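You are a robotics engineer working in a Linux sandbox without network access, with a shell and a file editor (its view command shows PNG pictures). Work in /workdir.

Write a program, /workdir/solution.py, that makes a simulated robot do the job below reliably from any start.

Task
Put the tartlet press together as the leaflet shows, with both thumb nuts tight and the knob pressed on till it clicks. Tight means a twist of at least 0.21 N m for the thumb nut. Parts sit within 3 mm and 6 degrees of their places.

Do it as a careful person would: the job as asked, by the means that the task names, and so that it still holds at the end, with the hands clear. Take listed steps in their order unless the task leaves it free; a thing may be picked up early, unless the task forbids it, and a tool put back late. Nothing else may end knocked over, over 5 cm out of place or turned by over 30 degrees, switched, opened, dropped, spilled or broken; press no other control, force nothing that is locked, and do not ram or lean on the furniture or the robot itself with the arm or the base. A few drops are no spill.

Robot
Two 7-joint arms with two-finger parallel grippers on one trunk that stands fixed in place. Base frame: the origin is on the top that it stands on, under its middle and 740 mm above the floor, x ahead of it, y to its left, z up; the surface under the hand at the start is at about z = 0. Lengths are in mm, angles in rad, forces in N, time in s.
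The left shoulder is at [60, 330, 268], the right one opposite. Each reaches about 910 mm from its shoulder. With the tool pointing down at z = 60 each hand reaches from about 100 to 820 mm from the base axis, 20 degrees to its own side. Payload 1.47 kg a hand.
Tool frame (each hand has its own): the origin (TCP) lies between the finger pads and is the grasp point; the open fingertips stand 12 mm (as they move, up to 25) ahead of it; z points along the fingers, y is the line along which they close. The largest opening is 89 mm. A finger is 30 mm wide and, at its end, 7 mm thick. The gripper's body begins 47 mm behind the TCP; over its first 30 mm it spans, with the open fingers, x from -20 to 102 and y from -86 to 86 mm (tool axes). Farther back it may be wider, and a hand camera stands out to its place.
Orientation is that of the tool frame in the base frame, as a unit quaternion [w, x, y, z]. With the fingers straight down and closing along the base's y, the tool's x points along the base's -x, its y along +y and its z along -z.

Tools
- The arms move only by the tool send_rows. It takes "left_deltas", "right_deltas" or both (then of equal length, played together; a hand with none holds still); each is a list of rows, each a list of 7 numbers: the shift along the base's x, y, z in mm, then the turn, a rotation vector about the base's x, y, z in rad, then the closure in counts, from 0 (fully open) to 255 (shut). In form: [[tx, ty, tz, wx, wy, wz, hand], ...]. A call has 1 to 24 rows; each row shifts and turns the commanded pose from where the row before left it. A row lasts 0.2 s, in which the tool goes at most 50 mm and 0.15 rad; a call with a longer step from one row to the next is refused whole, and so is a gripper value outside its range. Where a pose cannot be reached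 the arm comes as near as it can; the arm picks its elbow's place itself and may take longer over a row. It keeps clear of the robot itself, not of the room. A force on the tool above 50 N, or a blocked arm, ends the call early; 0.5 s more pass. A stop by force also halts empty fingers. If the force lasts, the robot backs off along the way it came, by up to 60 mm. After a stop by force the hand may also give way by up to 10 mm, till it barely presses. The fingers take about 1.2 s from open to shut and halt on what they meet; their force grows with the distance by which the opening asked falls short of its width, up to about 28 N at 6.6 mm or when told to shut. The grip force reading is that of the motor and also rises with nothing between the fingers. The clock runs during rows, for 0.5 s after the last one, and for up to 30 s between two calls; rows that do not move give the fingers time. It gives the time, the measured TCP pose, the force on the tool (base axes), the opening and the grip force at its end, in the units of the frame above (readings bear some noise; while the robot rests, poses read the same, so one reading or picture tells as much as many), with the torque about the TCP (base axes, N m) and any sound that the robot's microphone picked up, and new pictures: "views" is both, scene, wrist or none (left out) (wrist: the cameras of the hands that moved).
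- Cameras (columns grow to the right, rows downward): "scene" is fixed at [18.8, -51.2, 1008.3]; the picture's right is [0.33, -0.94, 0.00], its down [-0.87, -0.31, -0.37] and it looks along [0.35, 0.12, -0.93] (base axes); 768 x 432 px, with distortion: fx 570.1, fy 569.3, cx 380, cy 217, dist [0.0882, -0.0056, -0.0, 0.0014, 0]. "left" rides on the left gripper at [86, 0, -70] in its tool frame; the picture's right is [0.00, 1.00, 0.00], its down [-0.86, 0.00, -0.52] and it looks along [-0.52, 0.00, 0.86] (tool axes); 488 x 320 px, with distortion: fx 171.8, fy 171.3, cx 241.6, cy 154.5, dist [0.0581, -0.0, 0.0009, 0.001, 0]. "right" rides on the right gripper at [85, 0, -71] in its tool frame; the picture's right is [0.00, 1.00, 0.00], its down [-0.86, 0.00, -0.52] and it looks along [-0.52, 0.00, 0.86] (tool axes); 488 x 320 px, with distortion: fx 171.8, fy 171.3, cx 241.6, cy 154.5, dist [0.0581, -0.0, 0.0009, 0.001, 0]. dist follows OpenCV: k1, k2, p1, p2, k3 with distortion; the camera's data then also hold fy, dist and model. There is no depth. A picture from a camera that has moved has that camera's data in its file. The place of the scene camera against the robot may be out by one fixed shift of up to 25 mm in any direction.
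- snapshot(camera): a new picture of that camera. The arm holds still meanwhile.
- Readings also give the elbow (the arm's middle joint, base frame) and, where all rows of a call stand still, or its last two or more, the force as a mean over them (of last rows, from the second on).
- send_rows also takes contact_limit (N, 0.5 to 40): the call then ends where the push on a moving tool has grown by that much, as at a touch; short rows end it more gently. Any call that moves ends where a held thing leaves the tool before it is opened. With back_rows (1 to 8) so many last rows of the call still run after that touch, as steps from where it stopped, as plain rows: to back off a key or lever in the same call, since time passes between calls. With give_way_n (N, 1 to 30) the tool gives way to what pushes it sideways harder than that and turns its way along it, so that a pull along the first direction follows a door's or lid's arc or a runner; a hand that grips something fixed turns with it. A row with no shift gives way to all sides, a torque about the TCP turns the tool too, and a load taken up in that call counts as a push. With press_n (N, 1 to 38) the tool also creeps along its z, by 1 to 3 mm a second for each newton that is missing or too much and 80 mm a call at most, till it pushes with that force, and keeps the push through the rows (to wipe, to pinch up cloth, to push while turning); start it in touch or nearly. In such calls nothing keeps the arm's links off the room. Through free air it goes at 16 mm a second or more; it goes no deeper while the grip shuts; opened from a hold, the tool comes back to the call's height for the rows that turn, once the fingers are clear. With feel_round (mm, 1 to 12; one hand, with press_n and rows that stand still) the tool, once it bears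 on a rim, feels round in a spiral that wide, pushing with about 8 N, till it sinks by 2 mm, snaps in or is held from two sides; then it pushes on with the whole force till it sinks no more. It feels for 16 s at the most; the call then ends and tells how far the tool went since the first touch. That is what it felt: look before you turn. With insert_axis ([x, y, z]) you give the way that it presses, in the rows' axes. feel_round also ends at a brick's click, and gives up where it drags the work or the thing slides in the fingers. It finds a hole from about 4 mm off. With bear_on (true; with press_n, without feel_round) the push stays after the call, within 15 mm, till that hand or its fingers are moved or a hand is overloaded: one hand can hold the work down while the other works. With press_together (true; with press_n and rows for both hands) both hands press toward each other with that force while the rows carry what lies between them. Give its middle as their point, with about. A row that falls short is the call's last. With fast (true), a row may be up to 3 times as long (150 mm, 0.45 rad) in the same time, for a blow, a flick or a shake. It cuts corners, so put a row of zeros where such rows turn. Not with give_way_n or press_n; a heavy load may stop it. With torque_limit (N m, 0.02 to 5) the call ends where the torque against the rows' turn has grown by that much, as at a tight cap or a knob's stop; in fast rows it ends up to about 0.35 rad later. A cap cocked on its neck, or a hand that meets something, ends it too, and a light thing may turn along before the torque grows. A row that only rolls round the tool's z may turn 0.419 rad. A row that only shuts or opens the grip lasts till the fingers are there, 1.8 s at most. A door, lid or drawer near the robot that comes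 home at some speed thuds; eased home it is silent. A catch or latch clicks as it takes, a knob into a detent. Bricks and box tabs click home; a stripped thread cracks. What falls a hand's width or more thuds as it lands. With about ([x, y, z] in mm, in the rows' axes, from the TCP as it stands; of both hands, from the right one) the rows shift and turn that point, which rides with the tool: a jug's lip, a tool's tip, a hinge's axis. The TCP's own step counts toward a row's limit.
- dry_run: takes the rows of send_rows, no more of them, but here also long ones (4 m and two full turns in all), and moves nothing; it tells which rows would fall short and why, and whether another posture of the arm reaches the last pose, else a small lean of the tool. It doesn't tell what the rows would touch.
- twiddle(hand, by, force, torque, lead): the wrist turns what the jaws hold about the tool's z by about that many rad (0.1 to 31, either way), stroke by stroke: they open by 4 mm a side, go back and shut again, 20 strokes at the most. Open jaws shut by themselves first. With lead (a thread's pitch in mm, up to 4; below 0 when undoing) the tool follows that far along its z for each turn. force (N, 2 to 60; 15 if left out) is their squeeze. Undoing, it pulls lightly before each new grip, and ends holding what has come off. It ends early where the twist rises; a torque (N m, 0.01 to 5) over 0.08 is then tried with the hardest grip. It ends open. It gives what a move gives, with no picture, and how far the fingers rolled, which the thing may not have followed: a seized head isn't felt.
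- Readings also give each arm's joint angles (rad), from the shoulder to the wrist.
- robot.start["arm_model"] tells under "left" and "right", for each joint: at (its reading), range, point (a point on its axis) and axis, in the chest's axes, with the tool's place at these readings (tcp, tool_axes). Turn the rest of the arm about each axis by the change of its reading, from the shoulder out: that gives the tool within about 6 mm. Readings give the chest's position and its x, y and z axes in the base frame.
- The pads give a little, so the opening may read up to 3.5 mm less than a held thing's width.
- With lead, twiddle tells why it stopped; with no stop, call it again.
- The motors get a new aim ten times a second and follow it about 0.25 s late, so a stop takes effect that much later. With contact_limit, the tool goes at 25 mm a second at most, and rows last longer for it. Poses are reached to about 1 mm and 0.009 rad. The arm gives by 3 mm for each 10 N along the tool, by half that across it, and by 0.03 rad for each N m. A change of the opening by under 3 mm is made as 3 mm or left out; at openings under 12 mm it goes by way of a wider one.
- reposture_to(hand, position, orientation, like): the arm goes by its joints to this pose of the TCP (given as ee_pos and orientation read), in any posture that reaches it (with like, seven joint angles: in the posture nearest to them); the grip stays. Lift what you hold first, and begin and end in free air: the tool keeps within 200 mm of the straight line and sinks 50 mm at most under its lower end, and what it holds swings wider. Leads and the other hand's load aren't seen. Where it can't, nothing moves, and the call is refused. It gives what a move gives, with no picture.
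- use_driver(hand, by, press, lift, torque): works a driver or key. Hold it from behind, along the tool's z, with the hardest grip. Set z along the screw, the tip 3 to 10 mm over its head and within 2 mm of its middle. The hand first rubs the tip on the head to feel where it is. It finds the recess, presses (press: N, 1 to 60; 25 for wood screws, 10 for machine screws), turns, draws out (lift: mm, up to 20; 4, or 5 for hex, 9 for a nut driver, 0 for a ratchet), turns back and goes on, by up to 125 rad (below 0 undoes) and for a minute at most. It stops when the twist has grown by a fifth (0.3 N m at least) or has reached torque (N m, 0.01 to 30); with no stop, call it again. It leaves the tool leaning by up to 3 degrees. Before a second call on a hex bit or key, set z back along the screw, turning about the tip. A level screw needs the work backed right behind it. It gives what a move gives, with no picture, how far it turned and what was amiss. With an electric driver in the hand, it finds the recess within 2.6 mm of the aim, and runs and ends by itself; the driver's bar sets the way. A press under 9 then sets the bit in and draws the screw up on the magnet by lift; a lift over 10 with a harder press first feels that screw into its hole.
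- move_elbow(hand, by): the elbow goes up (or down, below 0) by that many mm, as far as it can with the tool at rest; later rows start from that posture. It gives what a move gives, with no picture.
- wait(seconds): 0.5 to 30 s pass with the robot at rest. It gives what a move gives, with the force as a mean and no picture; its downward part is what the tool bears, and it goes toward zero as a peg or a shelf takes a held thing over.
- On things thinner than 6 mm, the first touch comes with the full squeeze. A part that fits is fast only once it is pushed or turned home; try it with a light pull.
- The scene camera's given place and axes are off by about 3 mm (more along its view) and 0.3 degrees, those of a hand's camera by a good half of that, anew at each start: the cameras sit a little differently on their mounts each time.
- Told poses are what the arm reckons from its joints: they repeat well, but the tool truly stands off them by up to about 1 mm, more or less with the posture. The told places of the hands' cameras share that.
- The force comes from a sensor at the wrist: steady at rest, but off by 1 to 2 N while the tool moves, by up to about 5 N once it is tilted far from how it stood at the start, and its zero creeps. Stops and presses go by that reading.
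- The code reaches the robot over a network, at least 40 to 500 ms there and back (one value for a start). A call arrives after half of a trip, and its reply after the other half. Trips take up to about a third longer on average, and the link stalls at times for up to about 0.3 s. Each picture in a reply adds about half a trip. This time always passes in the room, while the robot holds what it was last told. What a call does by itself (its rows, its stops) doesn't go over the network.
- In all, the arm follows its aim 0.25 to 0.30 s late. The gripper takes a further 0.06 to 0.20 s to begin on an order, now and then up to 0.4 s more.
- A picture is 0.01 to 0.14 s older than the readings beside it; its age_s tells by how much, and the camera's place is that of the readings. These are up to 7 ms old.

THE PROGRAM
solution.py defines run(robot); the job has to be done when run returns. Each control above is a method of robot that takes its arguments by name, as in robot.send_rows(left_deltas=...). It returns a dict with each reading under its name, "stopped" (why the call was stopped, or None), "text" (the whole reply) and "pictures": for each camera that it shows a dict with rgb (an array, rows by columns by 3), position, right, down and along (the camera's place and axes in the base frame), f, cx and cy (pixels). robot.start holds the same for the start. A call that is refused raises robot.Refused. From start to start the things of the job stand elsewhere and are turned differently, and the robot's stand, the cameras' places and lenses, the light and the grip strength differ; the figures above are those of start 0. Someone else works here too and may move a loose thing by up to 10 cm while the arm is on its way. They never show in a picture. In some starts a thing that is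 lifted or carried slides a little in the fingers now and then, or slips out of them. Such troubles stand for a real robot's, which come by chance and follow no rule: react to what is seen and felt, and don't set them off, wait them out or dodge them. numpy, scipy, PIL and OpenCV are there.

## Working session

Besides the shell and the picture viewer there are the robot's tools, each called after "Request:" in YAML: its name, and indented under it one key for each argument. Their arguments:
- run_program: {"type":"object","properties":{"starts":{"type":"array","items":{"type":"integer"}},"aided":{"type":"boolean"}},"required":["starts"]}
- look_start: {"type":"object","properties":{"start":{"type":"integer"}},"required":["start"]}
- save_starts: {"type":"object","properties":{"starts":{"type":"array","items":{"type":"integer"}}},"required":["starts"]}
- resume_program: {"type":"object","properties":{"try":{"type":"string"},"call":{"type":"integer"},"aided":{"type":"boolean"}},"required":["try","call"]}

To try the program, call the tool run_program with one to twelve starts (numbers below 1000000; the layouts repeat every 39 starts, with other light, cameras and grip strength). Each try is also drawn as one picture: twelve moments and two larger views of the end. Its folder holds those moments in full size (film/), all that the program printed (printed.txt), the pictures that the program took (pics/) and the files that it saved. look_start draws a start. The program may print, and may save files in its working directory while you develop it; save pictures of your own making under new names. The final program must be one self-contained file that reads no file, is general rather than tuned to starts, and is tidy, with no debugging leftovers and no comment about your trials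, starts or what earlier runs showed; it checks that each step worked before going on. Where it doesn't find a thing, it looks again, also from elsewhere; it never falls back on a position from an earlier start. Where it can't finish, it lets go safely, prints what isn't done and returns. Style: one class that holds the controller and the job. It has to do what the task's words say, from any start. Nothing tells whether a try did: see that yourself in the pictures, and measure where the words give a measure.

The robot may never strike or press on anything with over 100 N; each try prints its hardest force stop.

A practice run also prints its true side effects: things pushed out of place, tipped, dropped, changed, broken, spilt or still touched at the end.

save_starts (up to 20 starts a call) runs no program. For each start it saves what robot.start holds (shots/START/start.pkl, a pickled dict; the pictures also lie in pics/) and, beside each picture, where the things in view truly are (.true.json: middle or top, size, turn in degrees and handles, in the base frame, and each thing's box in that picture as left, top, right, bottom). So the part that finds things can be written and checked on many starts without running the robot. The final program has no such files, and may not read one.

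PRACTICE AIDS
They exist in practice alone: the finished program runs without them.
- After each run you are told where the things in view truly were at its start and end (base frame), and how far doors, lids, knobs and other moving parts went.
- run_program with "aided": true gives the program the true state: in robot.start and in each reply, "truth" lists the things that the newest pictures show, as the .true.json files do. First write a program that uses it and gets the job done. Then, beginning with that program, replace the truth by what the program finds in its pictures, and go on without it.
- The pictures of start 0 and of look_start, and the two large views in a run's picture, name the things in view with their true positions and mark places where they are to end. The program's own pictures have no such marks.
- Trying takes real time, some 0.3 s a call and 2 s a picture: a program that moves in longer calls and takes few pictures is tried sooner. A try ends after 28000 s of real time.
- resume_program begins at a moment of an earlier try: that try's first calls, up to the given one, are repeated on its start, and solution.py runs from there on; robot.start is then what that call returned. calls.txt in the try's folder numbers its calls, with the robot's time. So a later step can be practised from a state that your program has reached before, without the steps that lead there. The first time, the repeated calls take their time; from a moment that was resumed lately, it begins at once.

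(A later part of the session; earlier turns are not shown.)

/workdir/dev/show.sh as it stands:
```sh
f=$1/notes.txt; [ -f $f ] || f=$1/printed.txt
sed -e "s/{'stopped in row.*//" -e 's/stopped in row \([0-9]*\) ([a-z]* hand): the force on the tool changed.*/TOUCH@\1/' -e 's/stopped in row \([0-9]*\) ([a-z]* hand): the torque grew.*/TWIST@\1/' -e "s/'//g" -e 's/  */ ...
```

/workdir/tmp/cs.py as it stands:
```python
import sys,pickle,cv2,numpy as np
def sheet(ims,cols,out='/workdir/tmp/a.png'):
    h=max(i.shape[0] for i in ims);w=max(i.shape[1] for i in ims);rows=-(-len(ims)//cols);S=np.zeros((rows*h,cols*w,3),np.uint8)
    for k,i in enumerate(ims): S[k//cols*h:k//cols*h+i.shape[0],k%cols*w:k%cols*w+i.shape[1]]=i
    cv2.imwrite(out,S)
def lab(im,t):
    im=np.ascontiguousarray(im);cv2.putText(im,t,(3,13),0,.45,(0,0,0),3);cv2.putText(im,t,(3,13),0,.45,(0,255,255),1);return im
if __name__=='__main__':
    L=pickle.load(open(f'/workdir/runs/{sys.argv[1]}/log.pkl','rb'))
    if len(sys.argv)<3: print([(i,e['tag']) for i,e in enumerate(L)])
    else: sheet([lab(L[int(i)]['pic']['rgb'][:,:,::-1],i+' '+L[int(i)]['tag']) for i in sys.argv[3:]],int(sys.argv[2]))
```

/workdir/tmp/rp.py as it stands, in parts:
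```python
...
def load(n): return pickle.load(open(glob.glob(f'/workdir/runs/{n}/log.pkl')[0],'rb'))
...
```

View /workdir/tmp/a.png

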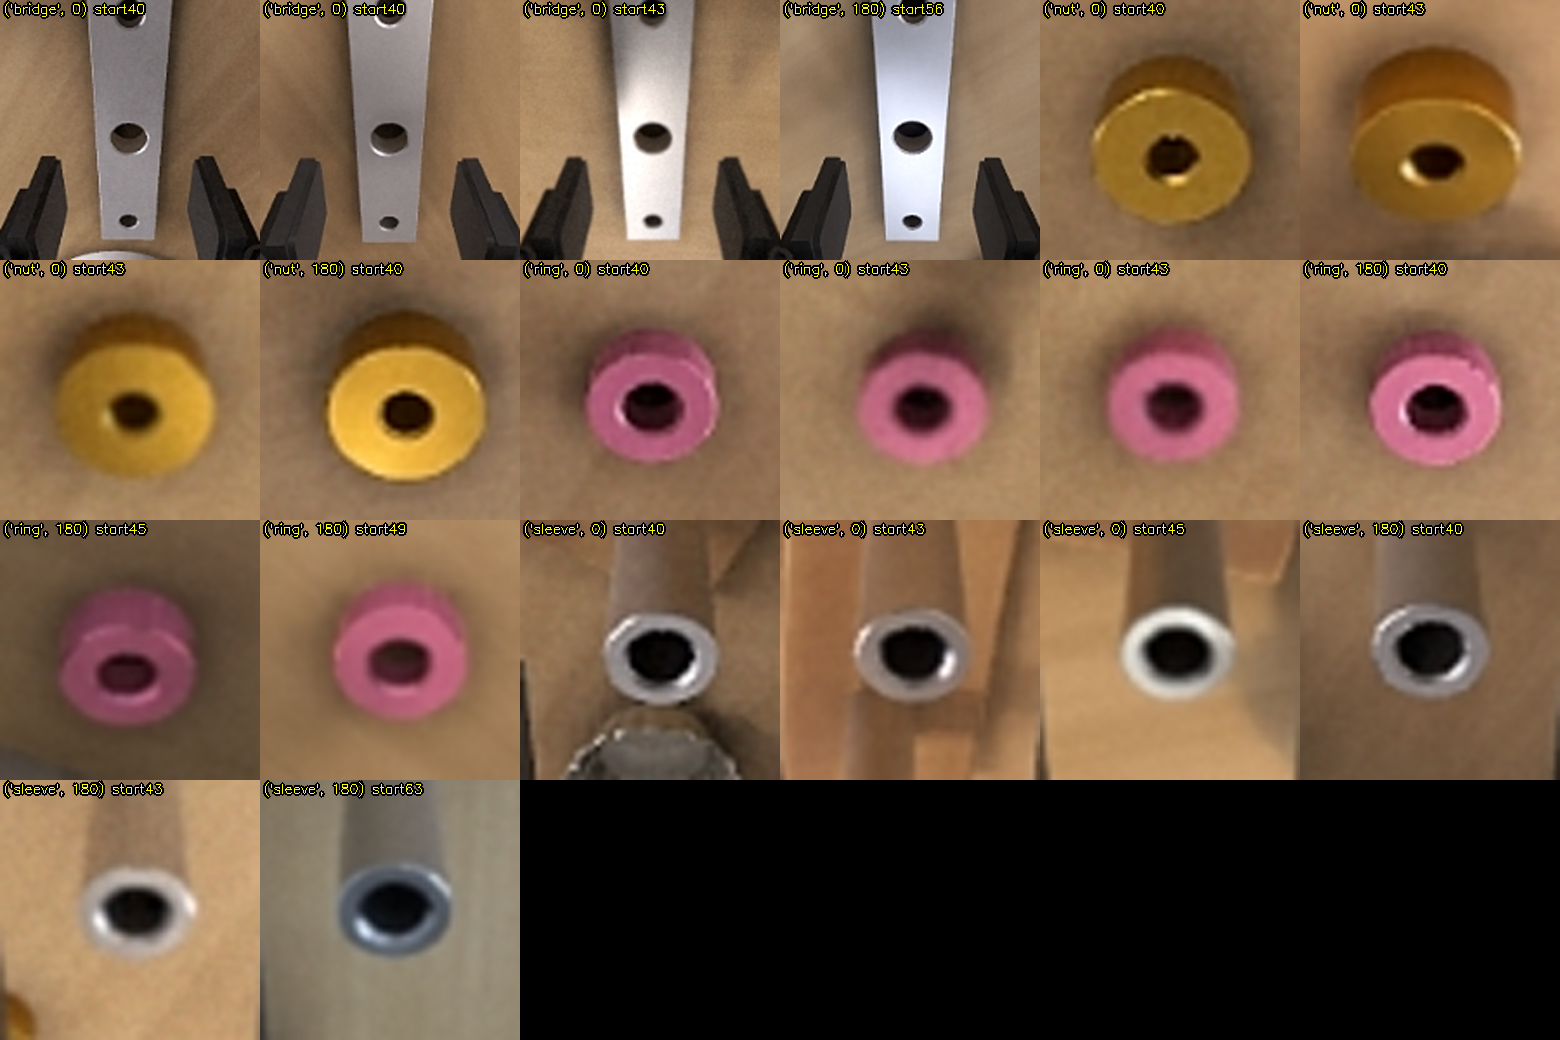

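Request:
run_program:
  starts: [9,26,79,80,81,82,83,84,85,88,89,90]
  aided: true

```text
start 9: the program ran to its end; ended at 993 s after 563 calls; force stops 0; side effects: none; picture: runs/017_start9/film.png
truly, at the start (base frame, mm): tartlet press base middle [319.0, 216.0, 67.0], turned -140.0 degrees; press die middle [277.0, 413.0, 12.0], turned 104.0 degrees; fluted tartlet tin middle [207.0, 341.0, 11.0], turned 165.0 degrees; press punch middle [508.0, 394.0, 58.0], turned -71.0 degrees; spacer sleeve middle [478.0, 533.0, 52.0], turned -164.0 degrees; spacer sleeve middle [401.0, 510.0, 52.0], turned -164.0 degrees; press bridge middle [158.0, 76.0, 8.0], turned 27.0 degrees; guide bush middle [-90.0, 74.0, 12.0], turned 156.0 degrees; stop ring middle [41.0, -166.0, 5.0], turned 176.0 degrees; thumb nut middle [62.0, 130.0, 7.0], turned -153.0 degrees; thumb nut middle [186.0, -105.0, 7.0], turned 51.0 degrees; palm knob middle [68.0, 210.0, 18.0], turned -141.0 degrees; peg rack middle [439.0, 521.0, 17.0], turned -164.0 degrees; leaflet middle [631.0, 170.0, 133.0], turned -118.0 degrees
truly, at the end (base frame, mm): tartlet press base middle [319.0, 217.0, 67.0], turned -140.0 degrees; press die middle [319.0, 217.0, 33.0], turned 105.0 degrees; fluted tartlet tin middle [319.0, 217.0, 44.0], turned 16.0 degrees; press punch middle [319.0, 217.0, 93.0], turned -116.0 degrees; spacer sleeve middle [272.0, 177.0, 61.0], turned 137.0 degrees; spacer sleeve middle [366.0, 256.0, 61.0], turned -149.0 degrees; press bridge middle [319.0, 217.0, 109.0], turned 40.0 degrees; guide bush middle [319.0, 217.0, 117.0], turned -9.0 degrees; stop ring middle [319.0, 217.0, 134.0], turned -27.0 degrees; thumb nut middle [271.0, 177.0,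 124.0], turned -72.0 degrees; thumb nut middle [366.0, 257.0, 124.0], turned 42.0 degrees; palm knob middle [319.0, 217.0, 157.0], turned -34.0 degrees
ring: the part slipped out of the fingers
knob: the part slipped out of the fingers

start 26: the program ran to its end; ended at 748 s after 519 calls; force stops 0; side effects: none; picture: runs/017_start26/film.png
truly, at the start (base frame, mm): tartlet press base middle [353.0, 82.0, 67.0], turned 144.0 degrees; press die middle [187.0, 186.0, 12.0], turned 164.0 degrees; fluted tartlet tin middle [271.0, 371.0, 11.0], turned 7.0 degrees; press punch middle [298.0, 251.0, 58.0], turned -70.0 degrees; spacer sleeve middle [512.0, 343.0, 52.0], turned -157.0 degrees; spacer sleeve middle [438.0, 312.0, 52.0], turned -157.0 degrees; press bridge middle [324.0, -189.0, 8.0], turned -59.0 degrees; guide bush middle [-44.0, -130.0, 12.0], turned 81.0 degrees; stop ring middle [149.0, -134.0, 5.0], turned 170.0 degrees; thumb nut middle [146.0, -45.0, 7.0], turned 55.0 degrees; thumb nut middle [-60.0, -63.0, 7.0], turned -59.0 degrees; palm knob middle [106.0, 3.0, 18.0], turned 96.0 degrees; leaflet middle [613.0, -8.0, 133.0], turned -132.0 degrees; peg rack middle [475.0, 328.0, 17.0], turned -157.0 degrees
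truly, at the end (base frame, mm): tartlet press base middle [353.0, 82.0, 67.0], turned 144.0 degrees; press die middle [353.0, 82.0, 33.0], turned -170.0 degrees; fluted tartlet tin middle [353.0, 81.0, 44.0], turned -113.0 degrees; press punch middle [353.0, 81.0, 93.0], turned -102.0 degrees; spacer sleeve middle [403.0, 46.0, 61.0], turned 145.0 degrees; spacer sleeve middle [303.0, 118.0, 61.0], turned 157.0 degrees; press bridge middle [353.0, 82.0, 109.0], turned -36.0 degrees; guide bush middle [353.0, 81.0, 117.0], turned 94.0 degrees; stop ring middle [353.0, 81.0, 134.0], turned 169.0 degrees; thumb nut middle [302.0, 118.0, 124.0], turned -169.0 degrees; thumb nut middle [403.0, 46.0, 124.0], turned 65.0 degrees; palm knob middle [353.0, 81.0, 157.0], turned 26.0 degrees
ring: the ring is not where it was

start 79: the program ran to its end; ended at 807 s after 481 calls; force stops 0; side effects: none; picture: runs/017_start79/film.png
truly, at the start (base frame, mm): tartlet press base middle [376.0, 161.0, 67.0], turned 20.0 degrees; press die middle [434.0, 466.0, 12.0], turned -104.0 degrees; fluted tartlet tin middle [492.0, 278.0, 11.0], turned -81.0 degrees; press punch middle [227.0, 240.0, 58.0], turned 171.0 degrees; spacer sleeve middle [574.0, 438.0, 52.0], turned -132.0 degrees; spacer sleeve middle [521.0, 378.0, 52.0], turned -132.0 degrees; press bridge middle [101.0, -163.0, 8.0], turned 79.0 degrees; guide bush middle [142.0, 35.0, 12.0], turned 100.0 degrees; stop ring middle [223.0, 79.0, 5.0], turned -131.0 degrees; thumb nut middle [350.0, 375.0, 7.0], turned -26.0 degrees; thumb nut middle [145.0, 145.0, 7.0], turned -19.0 degrees; palm knob middle [199.0, -56.0, 18.0], turned -115.0 degrees; leaflet middle [542.0, -53.0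, 133.0], turned -126.0 degrees; peg rack middle [548.0, 408.0, 17.0], turned -132.0 degrees
truly, at the end (base frame, mm): tartlet press base middle [376.0, 161.0, 67.0], turned 20.0 degrees; press die middle [376.0, 160.0, 33.0], turned -60.0 degrees; fluted tartlet tin middle [376.0, 160.0, 44.0], turned -52.0 degrees; press punch middle [377.0, 160.0, 93.0], turned 140.0 degrees; spacer sleeve middle [318.0, 140.0, 61.0], turned -159.0 degrees; spacer sleeve middle [434.0, 181.0, 61.0], turned 136.0 degrees; press bridge middle [376.0, 160.0, 109.0], turned 19.0 degrees; guide bush middle [377.0, 160.0, 117.0], turned 57.0 degrees; stop ring middle [377.0, 160.0, 134.0], turned -176.0 degrees; thumb nut middle [317.0, 140.0, 124.0], turned -126.0 degrees; thumb nut middle [434.0, 181.0, 124.0], turned 88.0 degrees; palm knob middle [377.0, 160.0, 157.0], turned -115.0 degrees
nut 1: stopped in row 2 (right hand): the held thing left the tool; the commanded pose is now the measured one

start 80: the program ran to its end; ended at 803 s after 477 calls; force stops 0; side effects: none; picture: runs/017_start80/film.png
truly, at the start (base frame, mm): tartlet press base middle [318.0, 289.0, 67.0], turned -134.0 degrees; press die middle [118.0, 217.0, 12.0], turned 44.0 degrees; fluted tartlet tin middle [345.0, 486.0, 11.0], turned 32.0 degrees; press punch middle [302.0, 589.0, 58.0], turned 111.0 degrees; spacer sleeve middle [173.0, 625.0, 52.0], turned -93.0 degrees; spacer sleeve middle [170.0, 545.0, 52.0], turned -93.0 degrees; press bridge middle [116.0, 69.0, 8.0], turned -99.0 degrees; guide bush middle [440.0, -70.0, 12.0], turned -110.0 degrees; stop ring middle [285.0, 85.0, 5.0], turned -87.0 degrees; thumb nut middle [286.0, 13.0, 7.0],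 turned -160.0 degrees; thumb nut middle [355.0, 115.0, 7.0], turned 19.0 degrees; palm knob middle [42.0, -143.0, 18.0], turned 132.0 degrees; leaflet middle [567.0, 416.0, 133.0], turned -93.0 degrees; peg rack middle [171.0, 585.0, 17.0], turned -93.0 degrees
truly, at the end (base frame, mm): tartlet press base middle [318.0, 289.0, 67.0], turned -134.0 degrees; press die middle [318.0, 289.0, 33.0], turned -152.0 degrees; fluted tartlet tin middle [319.0, 289.0, 44.0], turned -13.0 degrees; press punch middle [319.0, 289.0, 93.0], turned 91.0 degrees; spacer sleeve middle [276.0, 244.0, 61.0], turned -149.0 degrees; spacer sleeve middle [361.0, 334.0, 61.0], turned -127.0 degrees; press bridge middle [319.0, 289.0, 109.0], turned -134.0 degrees; guide bush middle [319.0, 289.0, 117.0], turned -63.0 degrees; stop ring middle [319.0, 289.0, 134.0], turned -10.0 degrees; thumb nut middle [361.0, 334.0, 124.0], turned 159.0 degrees; thumb nut middle [275.0, 244.0, 124.0], turned -94.0 degrees; palm knob middle [319.0, 289.0, 157.0], turned 132.0 degrees

start 81: the program ran to its end; ended at 797 s after 503 calls; force stops 0; side effects: none; picture: runs/017_start81/film.png
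truly, at the start (base frame, mm): tartlet press base middle [382.0, 210.0, 67.0], turned -137.0 degrees; press die middle [97.0, 215.0, 12.0], turned -70.0 degrees; fluted tartlet tin middle [221.0, 150.0, 11.0], turned 64.0 degrees; press punch middle [360.0, 416.0, 58.0], turned -81.0 degrees; spacer sleeve middle [205.0, 557.0, 52.0], turned -91.0 degrees; spacer sleeve middle [204.0, 477.0, 52.0], turned -91.0 degrees; press bridge middle [333.0, -47.0, 8.0], turned 48.0 degrees; guide bush middle [352.0, 58.0, 12.0], turned -160.0 degrees; stop ring middle [204.0, -67.0, 5.0], turned -72.0 degrees; thumb nut middle [457.0, 20.0, 7.0], turned 171.0 degrees; thumb nut middle [248.0, 64.0, 7.0], turned -54.0 degrees; palm knob middle [314.0, -202.0, 18.0], turned -174.0 degrees; leaflet middle [620.0, 272.0, 133.0], turned -84.0 degrees; peg rack middle [204.0, 517.0, 17.0], turned -91.0 degrees
truly, at the end (base frame, mm): tartlet press base middle [382.0, 210.0, 67.0], turned -137.0 degrees; press die middle [381.0, 210.0, 33.0], turned 20.0 degrees; fluted tartlet tin middle [382.0, 210.0, 44.0], turned 19.0 degrees; press punch middle [383.0, 210.0, 93.0], turned -80.0 degrees; spacer sleeve middle [337.0, 168.0, 61.0], turned -121.0 degrees; spacer sleeve middle [427.0, 252.0, 61.0], turned -106.0 degrees; press bridge middle [383.0, 210.0, 109.0], turned 43.0 degrees; guide bush middle [383.0, 210.0, 117.0], turned -124.0 degrees; stop ring middle [383.0, 210.0, 134.0], turned -44.0 degrees; thumb nut middle [427.0, 252.0, 124.0], turned -123.0 degrees; thumb nut middle [336.0, 168.0, 124.0], turned 40.0 degrees; palm knob middle [383.0, 210.0, 157.0], turned -174.0 degrees
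bush: the bush is not where it was

start 82: the program ran to its end; ended at 841 s after 562 calls; force stops 0; side effects: none; picture: runs/017_start82/film.png
truly, at the start (base frame, mm): tartlet press base middle [160.0, 122.0, 67.0], turned 61.0 degrees; press die middle [125.0, 515.0, 12.0], turned 128.0 degrees; fluted tartlet tin middle [424.0, 333.0, 11.0], turned 169.0 degrees; press punch middle [201.0, 346.0, 58.0], turned -17.0 degrees; spacer sleeve middle [238.0, 514.0, 52.0], turned -96.0 degrees; spacer sleeve middle [230.0, 434.0, 52.0], turned -96.0 degrees; press bridge middle [399.0, 96.0, 8.0], turned -178.0 degrees; stop ring middle [416.0, -11.0, 5.0], turned -79.0 degrees; thumb nut middle [52.0, -74.0, 7.0], turned -162.0 degrees; thumb nut middle [296.0, 16.0, 7.0], turned -166.0 degrees; palm knob middle [173.0, -151.0, 18.0], turned -168.0 degrees; peg rack middle [234.0, 474.0, 17.0], turned -96.0 degrees; leaflet middle [606.0, 338.0, 133.0], turned -90.0 degrees
truly, at the end (base frame, mm): tartlet press base middle [160.0, 122.0, 67.0], turned 61.0 degrees; press die middle [161.0, 122.0, 33.0], turned -157.0 degrees; fluted tartlet tin middle [161.0, 122.0, 44.0], turned 94.0 degrees; press punch middle [161.0, 122.0, 93.0], turned 164.0 degrees; spacer sleeve middle [191.0, 176.0, 61.0], turned 112.0 degrees; press bridge middle [161.0, 123.0, 109.0], turned 61.0 degrees; guide bush middle [161.0, 122.0, 117.0], turned 92.0 degrees; stop ring middle [161.0, 122.0, 134.0], turned -79.0 degrees; thumb nut middle [130.0, 68.0, 124.0], turned -99.0 degrees; thumb nut middle [191.0, 176.0, 124.0], turned 143.0 degrees; palm knob middle [161.0, 122.0, 157.0], turned -153.0 degrees
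ring: the ring has moved

start 83: the program ran to its end; ended at 890 s after 590 calls; force stops 0; side effects: none; picture: runs/017_start83/film.png
truly, at the start (base frame, mm): tartlet press base middle [358.0, 169.0, 67.0], turned 64.0 degrees; press die middle [291.0, 507.0, 12.0], turned 167.0 degrees; fluted tartlet tin middle [173.0, 225.0, 11.0], turned 76.0 degrees; press punch middle [287.0, 369.0, 58.0], turned -72.0 degrees; spacer sleeve middle [201.0, 373.0, 52.0], turned -73.0 degrees; press bridge middle [493.0, -51.0, 8.0], turned -35.0 degrees; guide bush middle [446.0, -166.0, 12.0], turned -165.0 degrees; stop ring middle [104.0, 62.0, 5.0], turned -143.0 degrees; thumb nut middle [137.0, -68.0, 7.0], turned 92.0 degrees; thumb nut middle [179.0, 145.0, 7.0], turned -38.0 degrees; palm knob middle [205.0, 57.0, 18.0], turned -42.0 degrees; leaflet middle [590.0, 332.0, 133.0], turned -86.0 degrees; peg rack middle [189.0, 411.0, 17.0], turned -73.0 degrees
truly, at the end (base frame, mm): tartlet press base middle [358.0, 169.0, 67.0], turned 64.0 degrees; press die middle [358.0, 170.0, 33.0], turned 123.0 degrees; fluted tartlet tin middle [358.0, 169.0, 44.0], turned 10.0 degrees; press punch middle [358.0, 170.0, 93.0], turned -27.0 degrees; spacer sleeve middle [385.0, 225.0, 61.0], turned 152.0 degrees; spacer sleeve middle [331.0, 113.0, 61.0], turned 166.0 degrees; press bridge middle [358.0, 169.0, 109.0], turned -116.0 degrees; guide bush middle [358.0, 170.0, 117.0], turned -136.0 degrees; stop ring middle [358.0, 170.0, 134.0], turned -144.0 degrees; thumb nut middle [385.0, 225.0, 124.0], turned 167.0 degrees; thumb nut middle [331.0, 113.0, 124.0], turned -71.0 degrees; palm knob middle [358.0, 170.0, 157.0],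 turned 8.0 degrees
tin: the tin is not where it was
nut 1: the part slipped out of the fingers

start 84: the program ran to its end; ended at 707 s after 459 calls; force stops 0; side effects: none; picture: runs/017_start84/film.png
truly, at the start (base frame, mm): tartlet press base middle [346.0, -191.0, 67.0], turned -45.0 degrees; press die middle [316.0, 1.0, 12.0], turned -124.0 degrees; fluted tartlet tin middle [240.0, -49.0, 11.0], turned -24.0 degrees; press punch middle [112.0, 66.0, 58.0], turned -69.0 degrees; spacer sleeve middle [58.0, -93.0, 52.0], turned -73.0 degrees; press bridge middle [276.0, -370.0, 8.0], turned -38.0 degrees; guide bush middle [477.0, -286.0, 12.0], turned -21.0 degrees; stop ring middle [549.0, -235.0, 5.0], turned 82.0 degrees; thumb nut middle [546.0, -307.0, 7.0], turned 43.0 degrees; thumb nut middle [285.0, -269.0, 7.0], turned 108.0 degrees; palm knob middle [484.0, -407.0, 18.0], turned 57.0 degrees; leaflet middle [545.0, 17.0, 133.0], turned -45.0 degrees
truly, at the end (base frame, mm): tartlet press base middle [346.0, -191.0, 67.0], turned -45.0 degrees; press die middle [347.0, -192.0, 33.0], turned -154.0 degrees; fluted tartlet tin middle [347.0, -192.0, 44.0], turned -25.0 degrees; press punch middle [347.0, -191.0, 93.0], turned 170.0 degrees; spacer sleeve middle [390.0, -235.0, 61.0], turned -16.0 degrees; spacer sleeve middle [303.0, -148.0, 61.0], turned -35.0 degrees; press bridge middle [346.0, -191.0, 109.0], turned -45.0 degrees; guide bush middle [347.0, -191.0, 117.0], turned -82.0 degrees; stop ring middle [347.0, -191.0, 134.0], turned 65.0 degrees; thumb nut middle [390.0, -235.0, 124.0], turned 152.0 degrees; thumb nut middle [303.0, -147.0, 124.0], turned 68.0 degrees; palm knob middle [347.0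, -191.0, 157.0], turned 72.0 degrees

start 85: the program ran to its end; ended at 720 s after 503 calls; force stops 0; side effects: none; picture: runs/017_start85/film.png
truly, at the start (base frame, mm): tartlet press base middle [301.0, 213.0, 67.0], turned -99.0 degrees; press die middle [172.0, 218.0, 12.0], turned 47.0 degrees; fluted tartlet tin middle [130.0, 509.0, 11.0], turned 11.0 degrees; press punch middle [454.0, 237.0, 58.0], turned 106.0 degrees; spacer sleeve middle [331.0, 533.0, 52.0], turned -111.0 degrees; spacer sleeve middle [302.0, 459.0, 52.0], turned -111.0 degrees; press bridge middle [418.0, 11.0, 8.0], turned 83.0 degrees; guide bush middle [277.0, 53.0, 12.0], turned -52.0 degrees; stop ring middle [282.0, -227.0, 5.0], turned 170.0 degrees; thumb nut middle [357.0, -232.0, 7.0], turned -43.0 degrees; thumb nut middle [355.0, -36.0, 7.0], turned 167.0 degrees; leaflet middle [633.0, 367.0, 133.0], turned -86.0 degrees; peg rack middle [316.0, 496.0, 17.0], turned -111.0 degrees
truly, at the end (base frame, mm): tartlet press base middle [300.0, 213.0, 67.0], turned -99.0 degrees; press die middle [300.0, 213.0, 33.0], turned -13.0 degrees; fluted tartlet tin middle [300.0, 213.0, 44.0], turned 125.0 degrees; press punch middle [300.0, 213.0, 93.0], turned 91.0 degrees; spacer sleeve middle [291.0, 151.0, 61.0], turned -159.0 degrees; spacer sleeve middle [310.0, 274.0, 61.0], turned -121.0 degrees; press bridge middle [300.0, 213.0, 109.0], turned -99.0 degrees; guide bush middle [300.0, 213.0, 117.0], turned -111.0 degrees; stop ring middle [300.0, 213.0, 134.0], turned -158.0 degrees; thumb nut middle [291.0, 152.0, 124.0], turned 23.0 degrees; thumb nut middle [310.0, 274.0, 124.0], turned 155.0 degrees; palm knob middle [300.0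, 213.0, 157.0], turned 66.0 degrees
bridge: the bridge is not where it was
bridge: the part slipped out of the fingers

start 88: the program ran to its end; ended at 1029 s after 670 calls; force stops 0; side effects: none; picture: runs/017_start88/film.png
truly, at the start (base frame, mm): tartlet press base middle [327.0, 138.0, 67.0], turned -165.0 degrees; press die middle [186.0, 300.0, 12.0], turned 174.0 degrees; fluted tartlet tin middle [262.0, 500.0, 11.0], turned -3.0 degrees; press punch middle [417.0, 274.0, 58.0], turned 38.0 degrees; spacer sleeve middle [317.0, 379.0, 52.0], turned -100.0 degrees; spacer sleeve middle [304.0, 301.0, 52.0], turned -100.0 degrees; press bridge middle [236.0, -305.0, 8.0], turned -6.0 degrees; guide bush middle [423.0, -75.0, 12.0], turned -16.0 degrees; stop ring middle [177.0, -82.0, 5.0], turned -9.0 degrees; thumb nut middle [452.0, -8.0, 7.0], turned -30.0 degrees; thumb nut middle [229.0, -26.0, 7.0], turned 121.0 degrees; palm knob middle [346.0, -194.0, 18.0], turned 2.0 degrees; leaflet middle [620.0, 307.0, 133.0], turned -83.0 degrees; peg rack middle [310.0, 340.0, 17.0], turned -100.0 degrees
truly, at the end (base frame, mm): tartlet press base middle [327.0, 138.0, 67.0], turned -165.0 degrees; press die middle [327.0, 137.0, 33.0], turned 159.0 degrees; fluted tartlet tin middle [328.0, 137.0, 44.0], turned -18.0 degrees; press punch middle [414.0, 271.0, 58.0], turned 33.0 degrees; spacer sleeve middle [387.0, 155.0, 61.0], turned 152.0 degrees; spacer sleeve middle [267.0, 122.0, 61.0], turned -103.0 degrees; press bridge middle [327.0, 138.0, 109.0], turned 15.0 degrees; guide bush middle [328.0, 138.0, 117.0], turned -46.0 degrees; stop ring middle [319.0, 146.0, 134.0], turned 51.0 degrees; thumb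 nut middle [387.0, 155.0, 124.0], turned -98.0 degrees; thumb nut middle [267.0, 121.0, 124.0], turned 76.0 degrees; palm knob middle [321.0, 146.0, 156.0], turned 32.0 degrees
die: the die is not where it was
punch: the part slipped out of the fingers
knob: the knob does not click
knob: the knob does not click
knob: the knob does not click
knob: the knob does not click
knob: the knob does not click
knob: the knob does not click
knob: the knob does not click
knob: the knob does not click
knob: the knob does not click
knob: the knob does not click
knob: the knob does not click
knob: the knob does not click
knob: the knob does not click
Stopped: the knob could not be fitted. Not done: knob.

start 89: the program ran to its end; ended at 2432 s after 1158 calls; force stops 0; side effects: none; picture: runs/017_start89/film.png
truly, at the start (base frame, mm): tartlet press base middle [471.0, 232.0, 67.0], turned 21.0 degrees; press die middle [237.0, 415.0, 12.0], turned 88.0 degrees; fluted tartlet tin middle [177.0, 252.0, 11.0], turned -147.0 degrees; press punch middle [590.0, 363.0, 58.0], turned -82.0 degrees; spacer sleeve middle [427.0, 539.0, 52.0], turned -169.0 degrees; spacer sleeve middle [349.0, 523.0, 52.0], turned -169.0 degrees; press bridge middle [162.0, 41.0, 8.0], turned -13.0 degrees; guide bush middle [44.0, 136.0, 12.0], turned -25.0 degrees; thumb nut middle [214.0, 183.0, 7.0], turned -79.0 degrees; thumb nut middle [360.0, 87.0, 7.0], turned 27.0 degrees; palm knob middle [85.0, -74.0, 18.0], turned 115.0 degrees; leaflet middle [614.0, 73.0, 133.0], turned -131.0 degrees; peg rack middle [388.0, 531.0, 17.0], turned -169.0 degrees
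truly, at the end (base frame, mm): tartlet press base middle [471.0, 232.0, 67.0], turned 21.0 degrees; press die middle [470.0, 232.0, 33.0], turned 162.0 degrees; fluted tartlet tin middle [470.0, 232.0, 44.0], turned -162.0 degrees; press punch middle [590.0, 363.0, 58.0], turned -82.0 degrees; spacer sleeve middle [413.0, 209.0, 61.0], turned 82.0 degrees; spacer sleeve middle [529.0, 254.0, 61.0], turned 130.0 degrees; press bridge middle [471.0, 232.0, 109.0], turned 21.0 degrees; guide bush middle [471.0, 232.0, 117.0], turned -30.0 degrees; stop ring middle [-81.0, -13.0, 5.0], turned -152.0 degrees; thumb nut middle [413.0, 209.0, 124.0], turned 115.0 degrees; thumb nut middle [528.0, 254.0, 124.0], turned 140.0 degrees; palm knob middle [85.0, -74.0, 18.0], turned 115.0 degrees
punch: the part slipped out of the fingers
nut 1: the nut 1 has moved
nut 1: the nut 1 has moved
ring: no hand reaches the part
ring: no hand reaches the part
ring: no hand reaches the part
ring: no hand reaches the part
ring: no hand reaches the part
ring: no hand reaches the part
ring: stopped (right hand): the arm was blocked (upper arm on something outside); the commanded pose is now the measured one
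ring: no hand reaches the part
ring: no hand reaches the part
ring: no hand reaches the part
ring: no hand reaches the part
ring: no hand reaches the part
ring: no hand reaches the part
Stopped: the ring could not be fitted. Not done: ring, knob.

start 90: the program ran to its end; ended at 715 s after 474 calls; force stops 0; side effects: none; picture: runs/017_start90/film.png
truly, at the start (base frame, mm): tartlet press base middle [302.0, 121.0, 67.0], turned -5.0 degrees; press die middle [119.0, 194.0, 12.0], turned -178.0 degrees; fluted tartlet tin middle [395.0, 236.0, 11.0], turned -9.0 degrees; press punch middle [391.0, 489.0, 58.0], turned 140.0 degrees; spacer sleeve middle [181.0, 530.0, 52.0], turned -59.0 degrees; spacer sleeve middle [223.0, 461.0, 52.0], turned -59.0 degrees; press bridge middle [417.0, -58.0, 8.0], turned -173.0 degrees; guide bush middle [439.0, -147.0, 12.0], turned 177.0 degrees; stop ring middle [231.0, -31.0, 5.0], turned 175.0 degrees; thumb nut middle [188.0, 268.0, 7.0], turned -41.0 degrees; thumb nut middle [271.0, -133.0, 7.0], turned -22.0 degrees; palm knob middle [82.0, 60.0, 18.0], turned 65.0 degrees; leaflet middle [592.0, 279.0, 133.0], turned -98.0 degrees; peg rack middle [202.0, 496.0, 17.0], turned -59.0 degrees
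truly, at the end (base frame, mm): tartlet press base middle [302.0, 121.0, 67.0], turned -5.0 degrees; press die middle [301.0, 121.0, 33.0], turned 152.0 degrees; fluted tartlet tin middle [302.0, 121.0, 44.0], turned -39.0 degrees; press punch middle [303.0, 121.0, 93.0], turned 19.0 degrees; spacer sleeve middle [240.0, 126.0, 61.0], turned -59.0 degrees; spacer sleeve middle [364.0, 115.0, 61.0], turned -145.0 degrees; press bridge middle [302.0, 121.0, 109.0], turned 175.0 degrees; guide bush middle [303.0, 121.0, 117.0], turned -77.0 degrees; thumb nut middle [240.0, 126.0, 124.0], turned -162.0 degrees; thumb nut middle [364.0, 115.0, 124.0], turned -174.0 degrees; palm knob middle [303.0, 121.0, 157.0], turned 68.0 degrees
```

```bash
cd /workdir; cd tmp; python sm.py '017*' | cut -c1-220; cd ..; for n in 88 89; do sh dev/show.sh runs/017_start$n | awk '/>> take punch/,/>> take sleeve/' | head -30; done; sh dev/show.sh runs/017_start89 | awk '/>> take ring/,0' | grep -v "lean 0.4 rise 0" | head -60
```

```text
017_start26 [29|10] SURVEY views 9 sheet (([-0., -1.]), 0) missing []  max err 5.0 False
017_start79 [34|10] SURVEY views 8 sheet (([ 0., -1.]), 0) missing []  max err 4.5 False
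017_start80 [29|8] SURVEY views 8 sheet (([-0., -1.]), 0) missing []  max err 4.3 False
017_start81 [72|22] SURVEY views 13 sheet (([-1.,  0.]), 0) missing []  max err 2.2 False
017_start82 [58|15] SURVEY views 11 sheet (([-1., -1.]), 0) missing []  max err 3.7 False
017_start83 [132|36] SURVEY views 16 sheet (([0., 1.]), -1) missing []  max err 3.2 False
017_start84 [72|22] SURVEY views 13 sheet (([-1., -0.]), -1) missing []  max err 3.3 False
017_start85 [27|11] SURVEY views 8 sheet (([0., 0.]), 0) missing []  max err 2.0 False
017_start88 [42|16] SURVEY views 9 sheet (([ 0., -0.]), 0) missing []  max err 4.6 False
017_start88 [194|33] HOME #29 punch True 0.42 shown 0.89 true [ 86.2 134.2 -35.2]
017_start88 [194|34] HOME #30 punch True 0.4 shown 0.89 true [ 86.2 134.2 -35.2]
017_start89 [83|23] SURVEY views 14 sheet (([0., 3.]), -1) missing []  max err 4.4 False
017_start89 [214|34] HOME #29 punch True 0.31 shown 0.73 true [119.2 130.7 -35.2]
017_start89 [214|35] HOME #30 punch True 0.33 shown 0.73 true [119.2 130.7 -35.2]
017_start9 [32|11] SURVEY views 8 sheet (([0., 0.]), 0) missing []  max err 4.2 False
017_start90 [30|12] SURVEY views 8 sheet (([ 1., -1.]), 0) missing []  max err 4.3 False
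die 14 median 0.8 worst [(1.5, 'start9', '10'), (1.1, 'start83', '18'), (1.0, 'start81', '15')]
base 141 median 0.9 worst [(2.4, 'start89', '41'), (2.1, 'start88', '35'), (2.1, 'start82', '39')]
tin 12 median 1.2 worst [(1.8, 'start83', '30'), (1.7, 'start80', '21'), (1.5, 'start9', '16')]
punch 10 median 1.1 worst [(2.4, 'start90', '22'), (1.5, 'start79', '22'), (1.5, 'start81', '32')]
sleeve 24 median 0.9 worst [(1.8, 'start9', '28'), (1.7, 'start89', '39'), (1.7, 'start85', '28')]
bridge 12 median 0.8 worst [(1.4, 'start90', '40'), (1.1, 'start9', '40'), (1.0, 'start83', '54')]
nut 26 median 0.8 worst [(2.1, 'start26', '53'), (1.5, 'start88', '57'), (1.5, 'start90', '46')]
bush 14 median 0.8 worst [(1.6, 'start88', '63'), (1.4, 'start82', '66'), (1.1, 'start84', '63')]
ring 12 median 0.7 worst [(1.4, 'start26', '75'), (1.2, 'start79', '65'), (1.0, 'start9', '69')]
knob 15 median 0.8 worst [(2.0, 'start9', '81'), (1.6, 'start83', '90'), (1.6, 'start80', '75')]
{('bridge', np.False_): 0.06, ('bridge', np.True_): 0.71, ('bush', np.False_): 0.0, ('bush', np.True_): 0.6, ('die', np.False_): 0.0, ('die', np.True_): 0.66, ('knob', np.False_): 0.05, ('knob', np.True_): 0.69, ('nut', 
[165|29] >> take punch
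[170|32] plan left [417. 273. 97.] yaw -0.79 lean 0.0 rise 190 cost -2.0
[172|33] check #26 punch z 287 err [0.9, 1.0] 
[176|33] check #27 punch z 142 err [0.1, 0.6] 
[182|33] {cl: 4} [416.8 274.7 96.7] F [-0.4 0.4 0. ] w 35.6 
[182|33] check #28 punch z 97 err [-0.9, 0.6] 
[187|33] {} [415.5 274.3 281.2] F [-0.6 1.2 0. ] w 0.0 stopped in row 8 (left hand): the held thing left the tool; the commanded pose is now the measured one 
[187|33] TROUBLE take the part slipped out of the fingers
[187|33] >> search punch
[191|33] plan left [499. 257. 300.] yaw 2.13 lean 0.4 rise 0 cost -1.0
[194|33] HOME #29 punch True 0.42 shown 0.89 true [ 86.2 134.2 -35.2]
[194|34] check #30 base z 299 err [0.8, -1.2] yaw 0.2 NOT UPDATED
[194|34] HOME #30 punch True 0.4 shown 0.89 true [ 86.2 134.2 -35.2]
[194|34] >> take sleeve 1
[187|31] >> take punch
[191|33] plan left [592. 362. 97.] yaw 0.52 lean 0.0 rise 190 cost -1.7
[193|33] check #26 punch z 287 err [-0.7, 2.2] 
[198|34] check #27 punch z 142 err [-1.1, 0.6] 
[203|34] {cl: 4} [587.7 363.7 96.8] F [ 0. -0.4 0. ] w 36.5 
[203|34] check #28 punch z 97 err [-1.1, 0.4] 
[210|34] {} [589.6 363.8 247.1] F [-0.2 -0.7 0. ] w 0.0 stopped in row 7 (left hand): the held thing left the tool; the commanded pose is now the measured one 
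[210|34] TROUBLE take the part slipped out of the fingers
[210|34] >> search punch
[212|34] plan left [671. 341. 300.] yaw 1.68 lean 0.4 rise 0 cost -0.8
[214|34] HOME #29 punch True 0.31 shown 0.73 true [119.2 130.7 -35.2]
[214|35] check #30 base z 300 err [-0.2, 0.3] yaw 0.3 NOT UPDATED
[214|35] HOME #30 punch True 0.33 shown 0.73 true [119.2 130.7 -35.2]
[214|35] >> take sleeve 1
[688|76] >> take ring
[688|77] TROUBLE take no hand reaches the part
[691|77] >> search ring
[702|81] HOME #70 ring False 0.0 shown 0.0 true [-551. -244.7 -128.7]
[709|83] REFUSED it found no way there; nothing moved right [0.44, -0.75, 0.59, 2.2, 0.32, 2.0, -1.94] [0.33, -1.6, 0.19, 2.69, 0.65, 2.17, -1.8]
[711|83] REFUSED it found no way there; nothing moved right [0.39, -1.17, 0.38, 2.45, 0.49, 2.09, -1.86] [0.33, -1.6, 0.19, 2.69, 0.65, 2.17, -1.8]
[711|83] REFUSED it found no way there; nothing moved right [0.39, -1.17, 0.38, 2.45, 0.49, 2.09, -1.86] [0.36, -1.38, 0.29, 2.57, 0.57, 2.13, -1.83]
[722|87] REFUSED it found no way there; nothing moved right [0.9, -0.02, 1.68, 1.93, 0.0, 2.42, 0.31] [0.8, 0.79, 2.31, 2.28, -0.32, 2.41, 1.29]
[724|87] REFUSED it found no way there; nothing moved right [0.83, 0.51, 2.09, 2.16, -0.21, 2.41, 0.95] [0.8, 1.07, 2.49, 2.39, -0.42, 2.41, 1.62]
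[724|87] REFUSED it found no way there; nothing moved right [0.83, 0.51, 2.09, 2.16, -0.21, 2.41, 0.95] [0.81, 0.78, 2.29, 2.28, -0.32, 2.41, 1.28]
[724|90] REFUSED it found no way there; nothing moved right [0.83, 0.51, 2.09, 2.16, -0.21, 2.41, 0.95] [0.73, -0.55, 1.48, 2.14, -0.05, 2.45, 0.09]
[740|98] posture off right 0.53 [ 0.53 -1.24 1. 1.73 -0.32 2.8 -0.15] [ 0.689 -0.988 1.066 1.7 -0.082 2.857 0.387]
[743|99] REFUSED it found no way there; nothing moved right [0.71, -1.16, 0.85, 2.22, 0.07, 2.8, -0.33] [0.45, -1.2, 0.66, 2.29, 0.18, 2.71, -0.98]
[743|100] REFUSED it found no way there; nothing moved right [0.71, -1.16, 0.85, 2.22, 0.07, 2.8, -0.33] [0.13, -1.46, 0.38, 2.39, 0.5, 2.65, -1.19]
[743|100] REFUSED it found no way there; nothing moved right [0.71, -1.16, 0.85, 2.22, 0.07, 2.8, -0.33] [0.36, -1.41, 0.56, 2.31, 0.2, 2.7, -0.87]
[743|100] REFUSED it found no way there; nothing moved right [0.71, -1.16, 0.85, 2.22, 0.07, 2.8, -0.33] [0.44, -1.29, 0.6, 2.28, 0.13, 2.68, -0.72]
[743|102] REFUSED it found no way there; nothing moved right [0.71, -1.16, 0.85, 2.22, 0.07, 2.8, -0.33] [-0.04, -1.15, 0.62, 2.25, -0.13, 2.65, 0.29]
[761|105] HOME #71 ring False 0.0 shown 0.0 true [-551. -244.7 -128.7]
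[786|114] REFUSED it found no way there; nothing moved right [-2.55, 1.24, -1.86, 1.96, -1.98, -0.4, -1.9] [-2.75, 1.63, -1.87, 1.62, -1.14, 0.38, -2.18]
[800|121] posture off right 1.11 [-2.78 1.49 -2.81 1.56 -2.11 0.33 -2.11] [-1.672 0.737 -2.286 1.744 -2.658 1.171 -3.03 ]
[812|123] posture off right 0.21 [-2.72 0.83 -2.76 1.29 -0.72 1.59 -1.78] [-2.512 0.766 -2.707 1.269 -0.932 1.703 -1.693]
[838|132] >> take ring
[838|133] TROUBLE take no hand reaches the part
[844|133] >> search ring
[863|144] REFUSED it found no way there; nothing moved right [-2.31, 0.84, -2.85, 1.81, 1.92, -1.34, -0.63] [-2.28, 0.62, -2.68, 2.08, 0.8, -0.53, -1.05]
[875|145] HOME #76 ring False 0.0 shown 0.0 true None
[898|150] posture off right 3.38 [-2.83 -1.75 -0.26 2.57 -1.34 2.29 1.01] [ 0.454 -0.852 0.346 2.3 -2.407 -1.086 2.19 ]
[914|157] HOME #77 ring False 0.0 shown 0.0 true [-551. -244.7 -128.7]
[924|161] posture off right 2.64 [-2.52 -1.63 -0.4 2.16 -0.68 2.4 0.52] [ 0.065 -1.302 0.52 2.208 0.641 2.199 -2.121]
[986|186] posture off right 0.54 [-0.76 -1.49 0.22 2.23 -0.3 1.54 0.41] [-0.218 -1.337 0.297 2.189 -0.63 1.773 0.801]
[1004|195] REFUSED it found no way there; nothing moved right [0.83, -1.15, 0.64, 2.38, -0.32, 1.91, -0.43] [1.03, -1.38, 1.4, 1.59, -1.07, 2.44, 0.07]
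[1009|197] posture off right 0.19 [ 0.9 -1.33 0.9 2. 0.18 2.06 0.36] [ 1.047 -1.154 0.948 2. 0.098 2.032 0.553]
[1012|197] posture off right 0.3 [ 1.22 -0.73 1.42 1.7 -0.61 0.96 0.91] [ 1.234 -0.48 1.59 1.662 -0.918 1.121 1.056]
[1016|199] >> take ring
[1016|200] TROUBLE take no hand reaches the part
[1020|200] >> search ring
[1027|201] HOME #82 ring False 0.0 shown 0.0 true None
[1036|208] posture off right 0.17 [ 0.29 -1.26 1.1 1.51 0.6 1.72 1.6 ] [ 0.377 -1.093 1.225 1.532 0.422 1.634 1.719]
[1038|208] posture off right 0.41 [ 0.74 -1.59 0.47 1.49 0.32 1.78 2.21] [ 1.098 -1.321 0.813 1.504 -0.089 1.733 2.562]
[1054|212] HOME #83 ring False 0.0 shown 0.0 true [-551. -244.7 -128.7]
[1063|216] posture off right 2.19 [-2.76 -1.7 -0.64 1.91 -0.99 2.29 0.65] [-0.571 -1.185 0.906 1.909 0.991 2.299 -1.531]
[1087|228] REFUSED it found no way there; nothing moved right [-2.35, 0.85, -2.52, 2.54, -0.92, 2.54, -0.24] [-2.61, 0.73, -2.6, 2.89, -1.25, 2.86, -0.09]
[1133|245] posture off right 2.86 [-2.57 -1.54 -0.49 2.25 -0.54 1.72 0.61] [ 0.288 -1.147 0.429 2.084 0.927 2.632 -1.578]
[1146|255] posture off right 0.43 [-0.47 -1.23 -0.53 2.17 0.84 2.44 -1.71] [-0.892 -0.997 -0.503 2.096 0.794 2.751 -2.117]
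[1161|265] posture off right 0.28 [-1.43 -1.2 0.52 2.03 1.2 2.77 -1.89] [-1.145 -1.051 0.539 2.066 1.14 2.522 -1.74 ]
[1199|275] posture off right 2.08 [-2.9 1.21 -2.55 1.31 -0.68 2.67 -0.58] [-1.831 -0.763 -0.869 1.412 0.442 2.346 -2.667]
[1208|276] >> take ring
[1208|278] TROUBLE take no hand reaches the part
[1212|278] >> search ring
[1215|278] HOME #88 ring False 0.0 shown 0.0 true None
[1221|278] posture off right 0.44 [-1.92 -1.79 -0.17 2.65 -0.73 2.43 1.8 ] [-2.354 -1.723 -0.208 2.707 -0.726 2.155 1.463]
[1224|279] HOME #89 ring False 0.0 shown 0.0 true [-551. -244.7 -128.7]
[1249|286] posture off right 0.52 [-2.81 1.81 -2.82 2.94 -2.2 -1.45 -2.84] [-2.295 1.566 -2.705 2.862 -2.428 -1.063 -2.402]
[1280|295] >> take ring
[1280|296] TROUBLE take no hand reaches the part
[1284|296] >> search ring
[1287|296] HOME #94 ring False 0.0 shown 0.0 true None
[1292|297] HOME #95 ring False 0.0 shown 0.0 true [-551. -244.7 -128.7]
[1317|308] posture off right 1.64 [-2.62 -1.61 -0.88 1.76 -0.15 0.84 0.61] [-3.044 -0.354 -1.716 1.653 1.492 1.628 -0.19 ]
[1322|310] posture off right 0.35 [-2.87 -1.31 -1.09 1.82 0.8 1.91 0.73] [-3.019 -0.958 -1.279 1.789 1.025 2.192 0.534]
```

```bash
cd /workdir/tmp && python sm.py '017*' | tail -1 | sed 's/np.//g'; python - <<'E'
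from rp import *
L=load('017_start89')
for i,e in enumerate(L[:75]):
    T=[t for t in map(true_thing,e['truth']) if t and t.kind=='ring']
    if T or i in(13,14,69): print(i,e['tag'],T and T[0].centre.round(),e['things'].get('ring') and e['things']['ring'].p.round())
I=[70,71,72,73,74,75];sheet([lab(L[i]['pic']['rgb'][:,:,::-1],f"{i} {np.round(L[i]['eye'])}") for i in I],3)
E
ls ../shots | tr '\n' ' '; grep -l '"stop ring"' ../shots/11/pics/*.true.json ../shots/11/*.true.json 2>/dev/null; grep -B3 -A3 "arm was blocked" ../runs/017_start89/notes.txt | cut -c1-220
```

```text
{('bridge', False_): 0.06, ('bridge', True_): 0.71, ('bush', False_): 0.0, ('bush', True_): 0.6, ('die', False_): 0.0, ('die', True_): 0.66, ('knob', False_): 0.05, ('knob', True_): 0.69, ('nut', False_): 0.0, ('nut', True_): 0.48, ('punch', False_): 0.42, ('punch', True_): 0.76, ('ring', None): 0.0, ('ring', False_): 0.0, ('ring', True_): 0.62, ('sleeve', True_): 0.43, ('tin', False_): 0.02, ('tin', True_): 0.66}
13 survey [-81. -13.   5.] None
14 take [] [-80.  -9.   0.]
31 take [-81. -13.   5.] [-80.  -9.   0.]
64 take [-81. -13.   5.] [-80.  -9.   0.]
65 take [-81. -13.   5.] [-80. -13.   0.]
66 take [-81. -13.   5.] [-80. -13.   0.]
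69  [] [-80. -13.   0.]
70 search [-81. -13.   5.] [-80. -13.   0.]
71 search [-81. -13.   5.] [-80. -13.   0.]
73 search [-81. -13.   5.] [-81. -13.   0.]
74 search [-81. -13.   5.] [-81. -13.   0.]
0 1 10 11 12 13 14 15 16 17 18 19 2 20 21 22 23 24 25 26 27 28 29 3 30 31 32 33 34 35 36 37 38 4 5 6 7 8 9 [1560|405] posture off right 0.91 [-2.53  1.37 -2.47  1.13  0.53  1.83 -1.33] [-2.173  0.792 -1.691  1.133 -0.38   1.782 -0.791]
[1583|409] plan right [-18. 133. 190.] yaw -2.78 lean 0.4 rise 0 cost -0.0
[1598|417] posture off right 2.58 [-2.72  1.61 -2.85  2.48 -0.24  1.07 -0.61] [-1.981  0.803 -2.726  2.086  2.173 -1.508 -2.934]
[1610|421]     {} [-249.4 -115.4  382. ] F [0.4 0.1 0.5] w 88.7 stopped (right hand): the arm was blocked (upper arm on something outside); the commanded pose is now the meas {'the right upper arm leant on something, up 
[1610|421] TROUBLE search stopped (right hand): the arm was blocked (upper arm on something outside); the commanded pose is now the measured one
[1610|421] >> search ring
[1621|430]     {} [-339.  -397.2  268.1] F [-0.2  0.1  0.8] w 88.7  {'hardest press of base, trunk or arm so far': '112 N'}
[1623|430]     {} [-236.7 -598.1  418.4] F [ 0.1 -0.1  0. ] w 88.7  {'hardest press of base, trunk or arm so far': '112 N'}
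```

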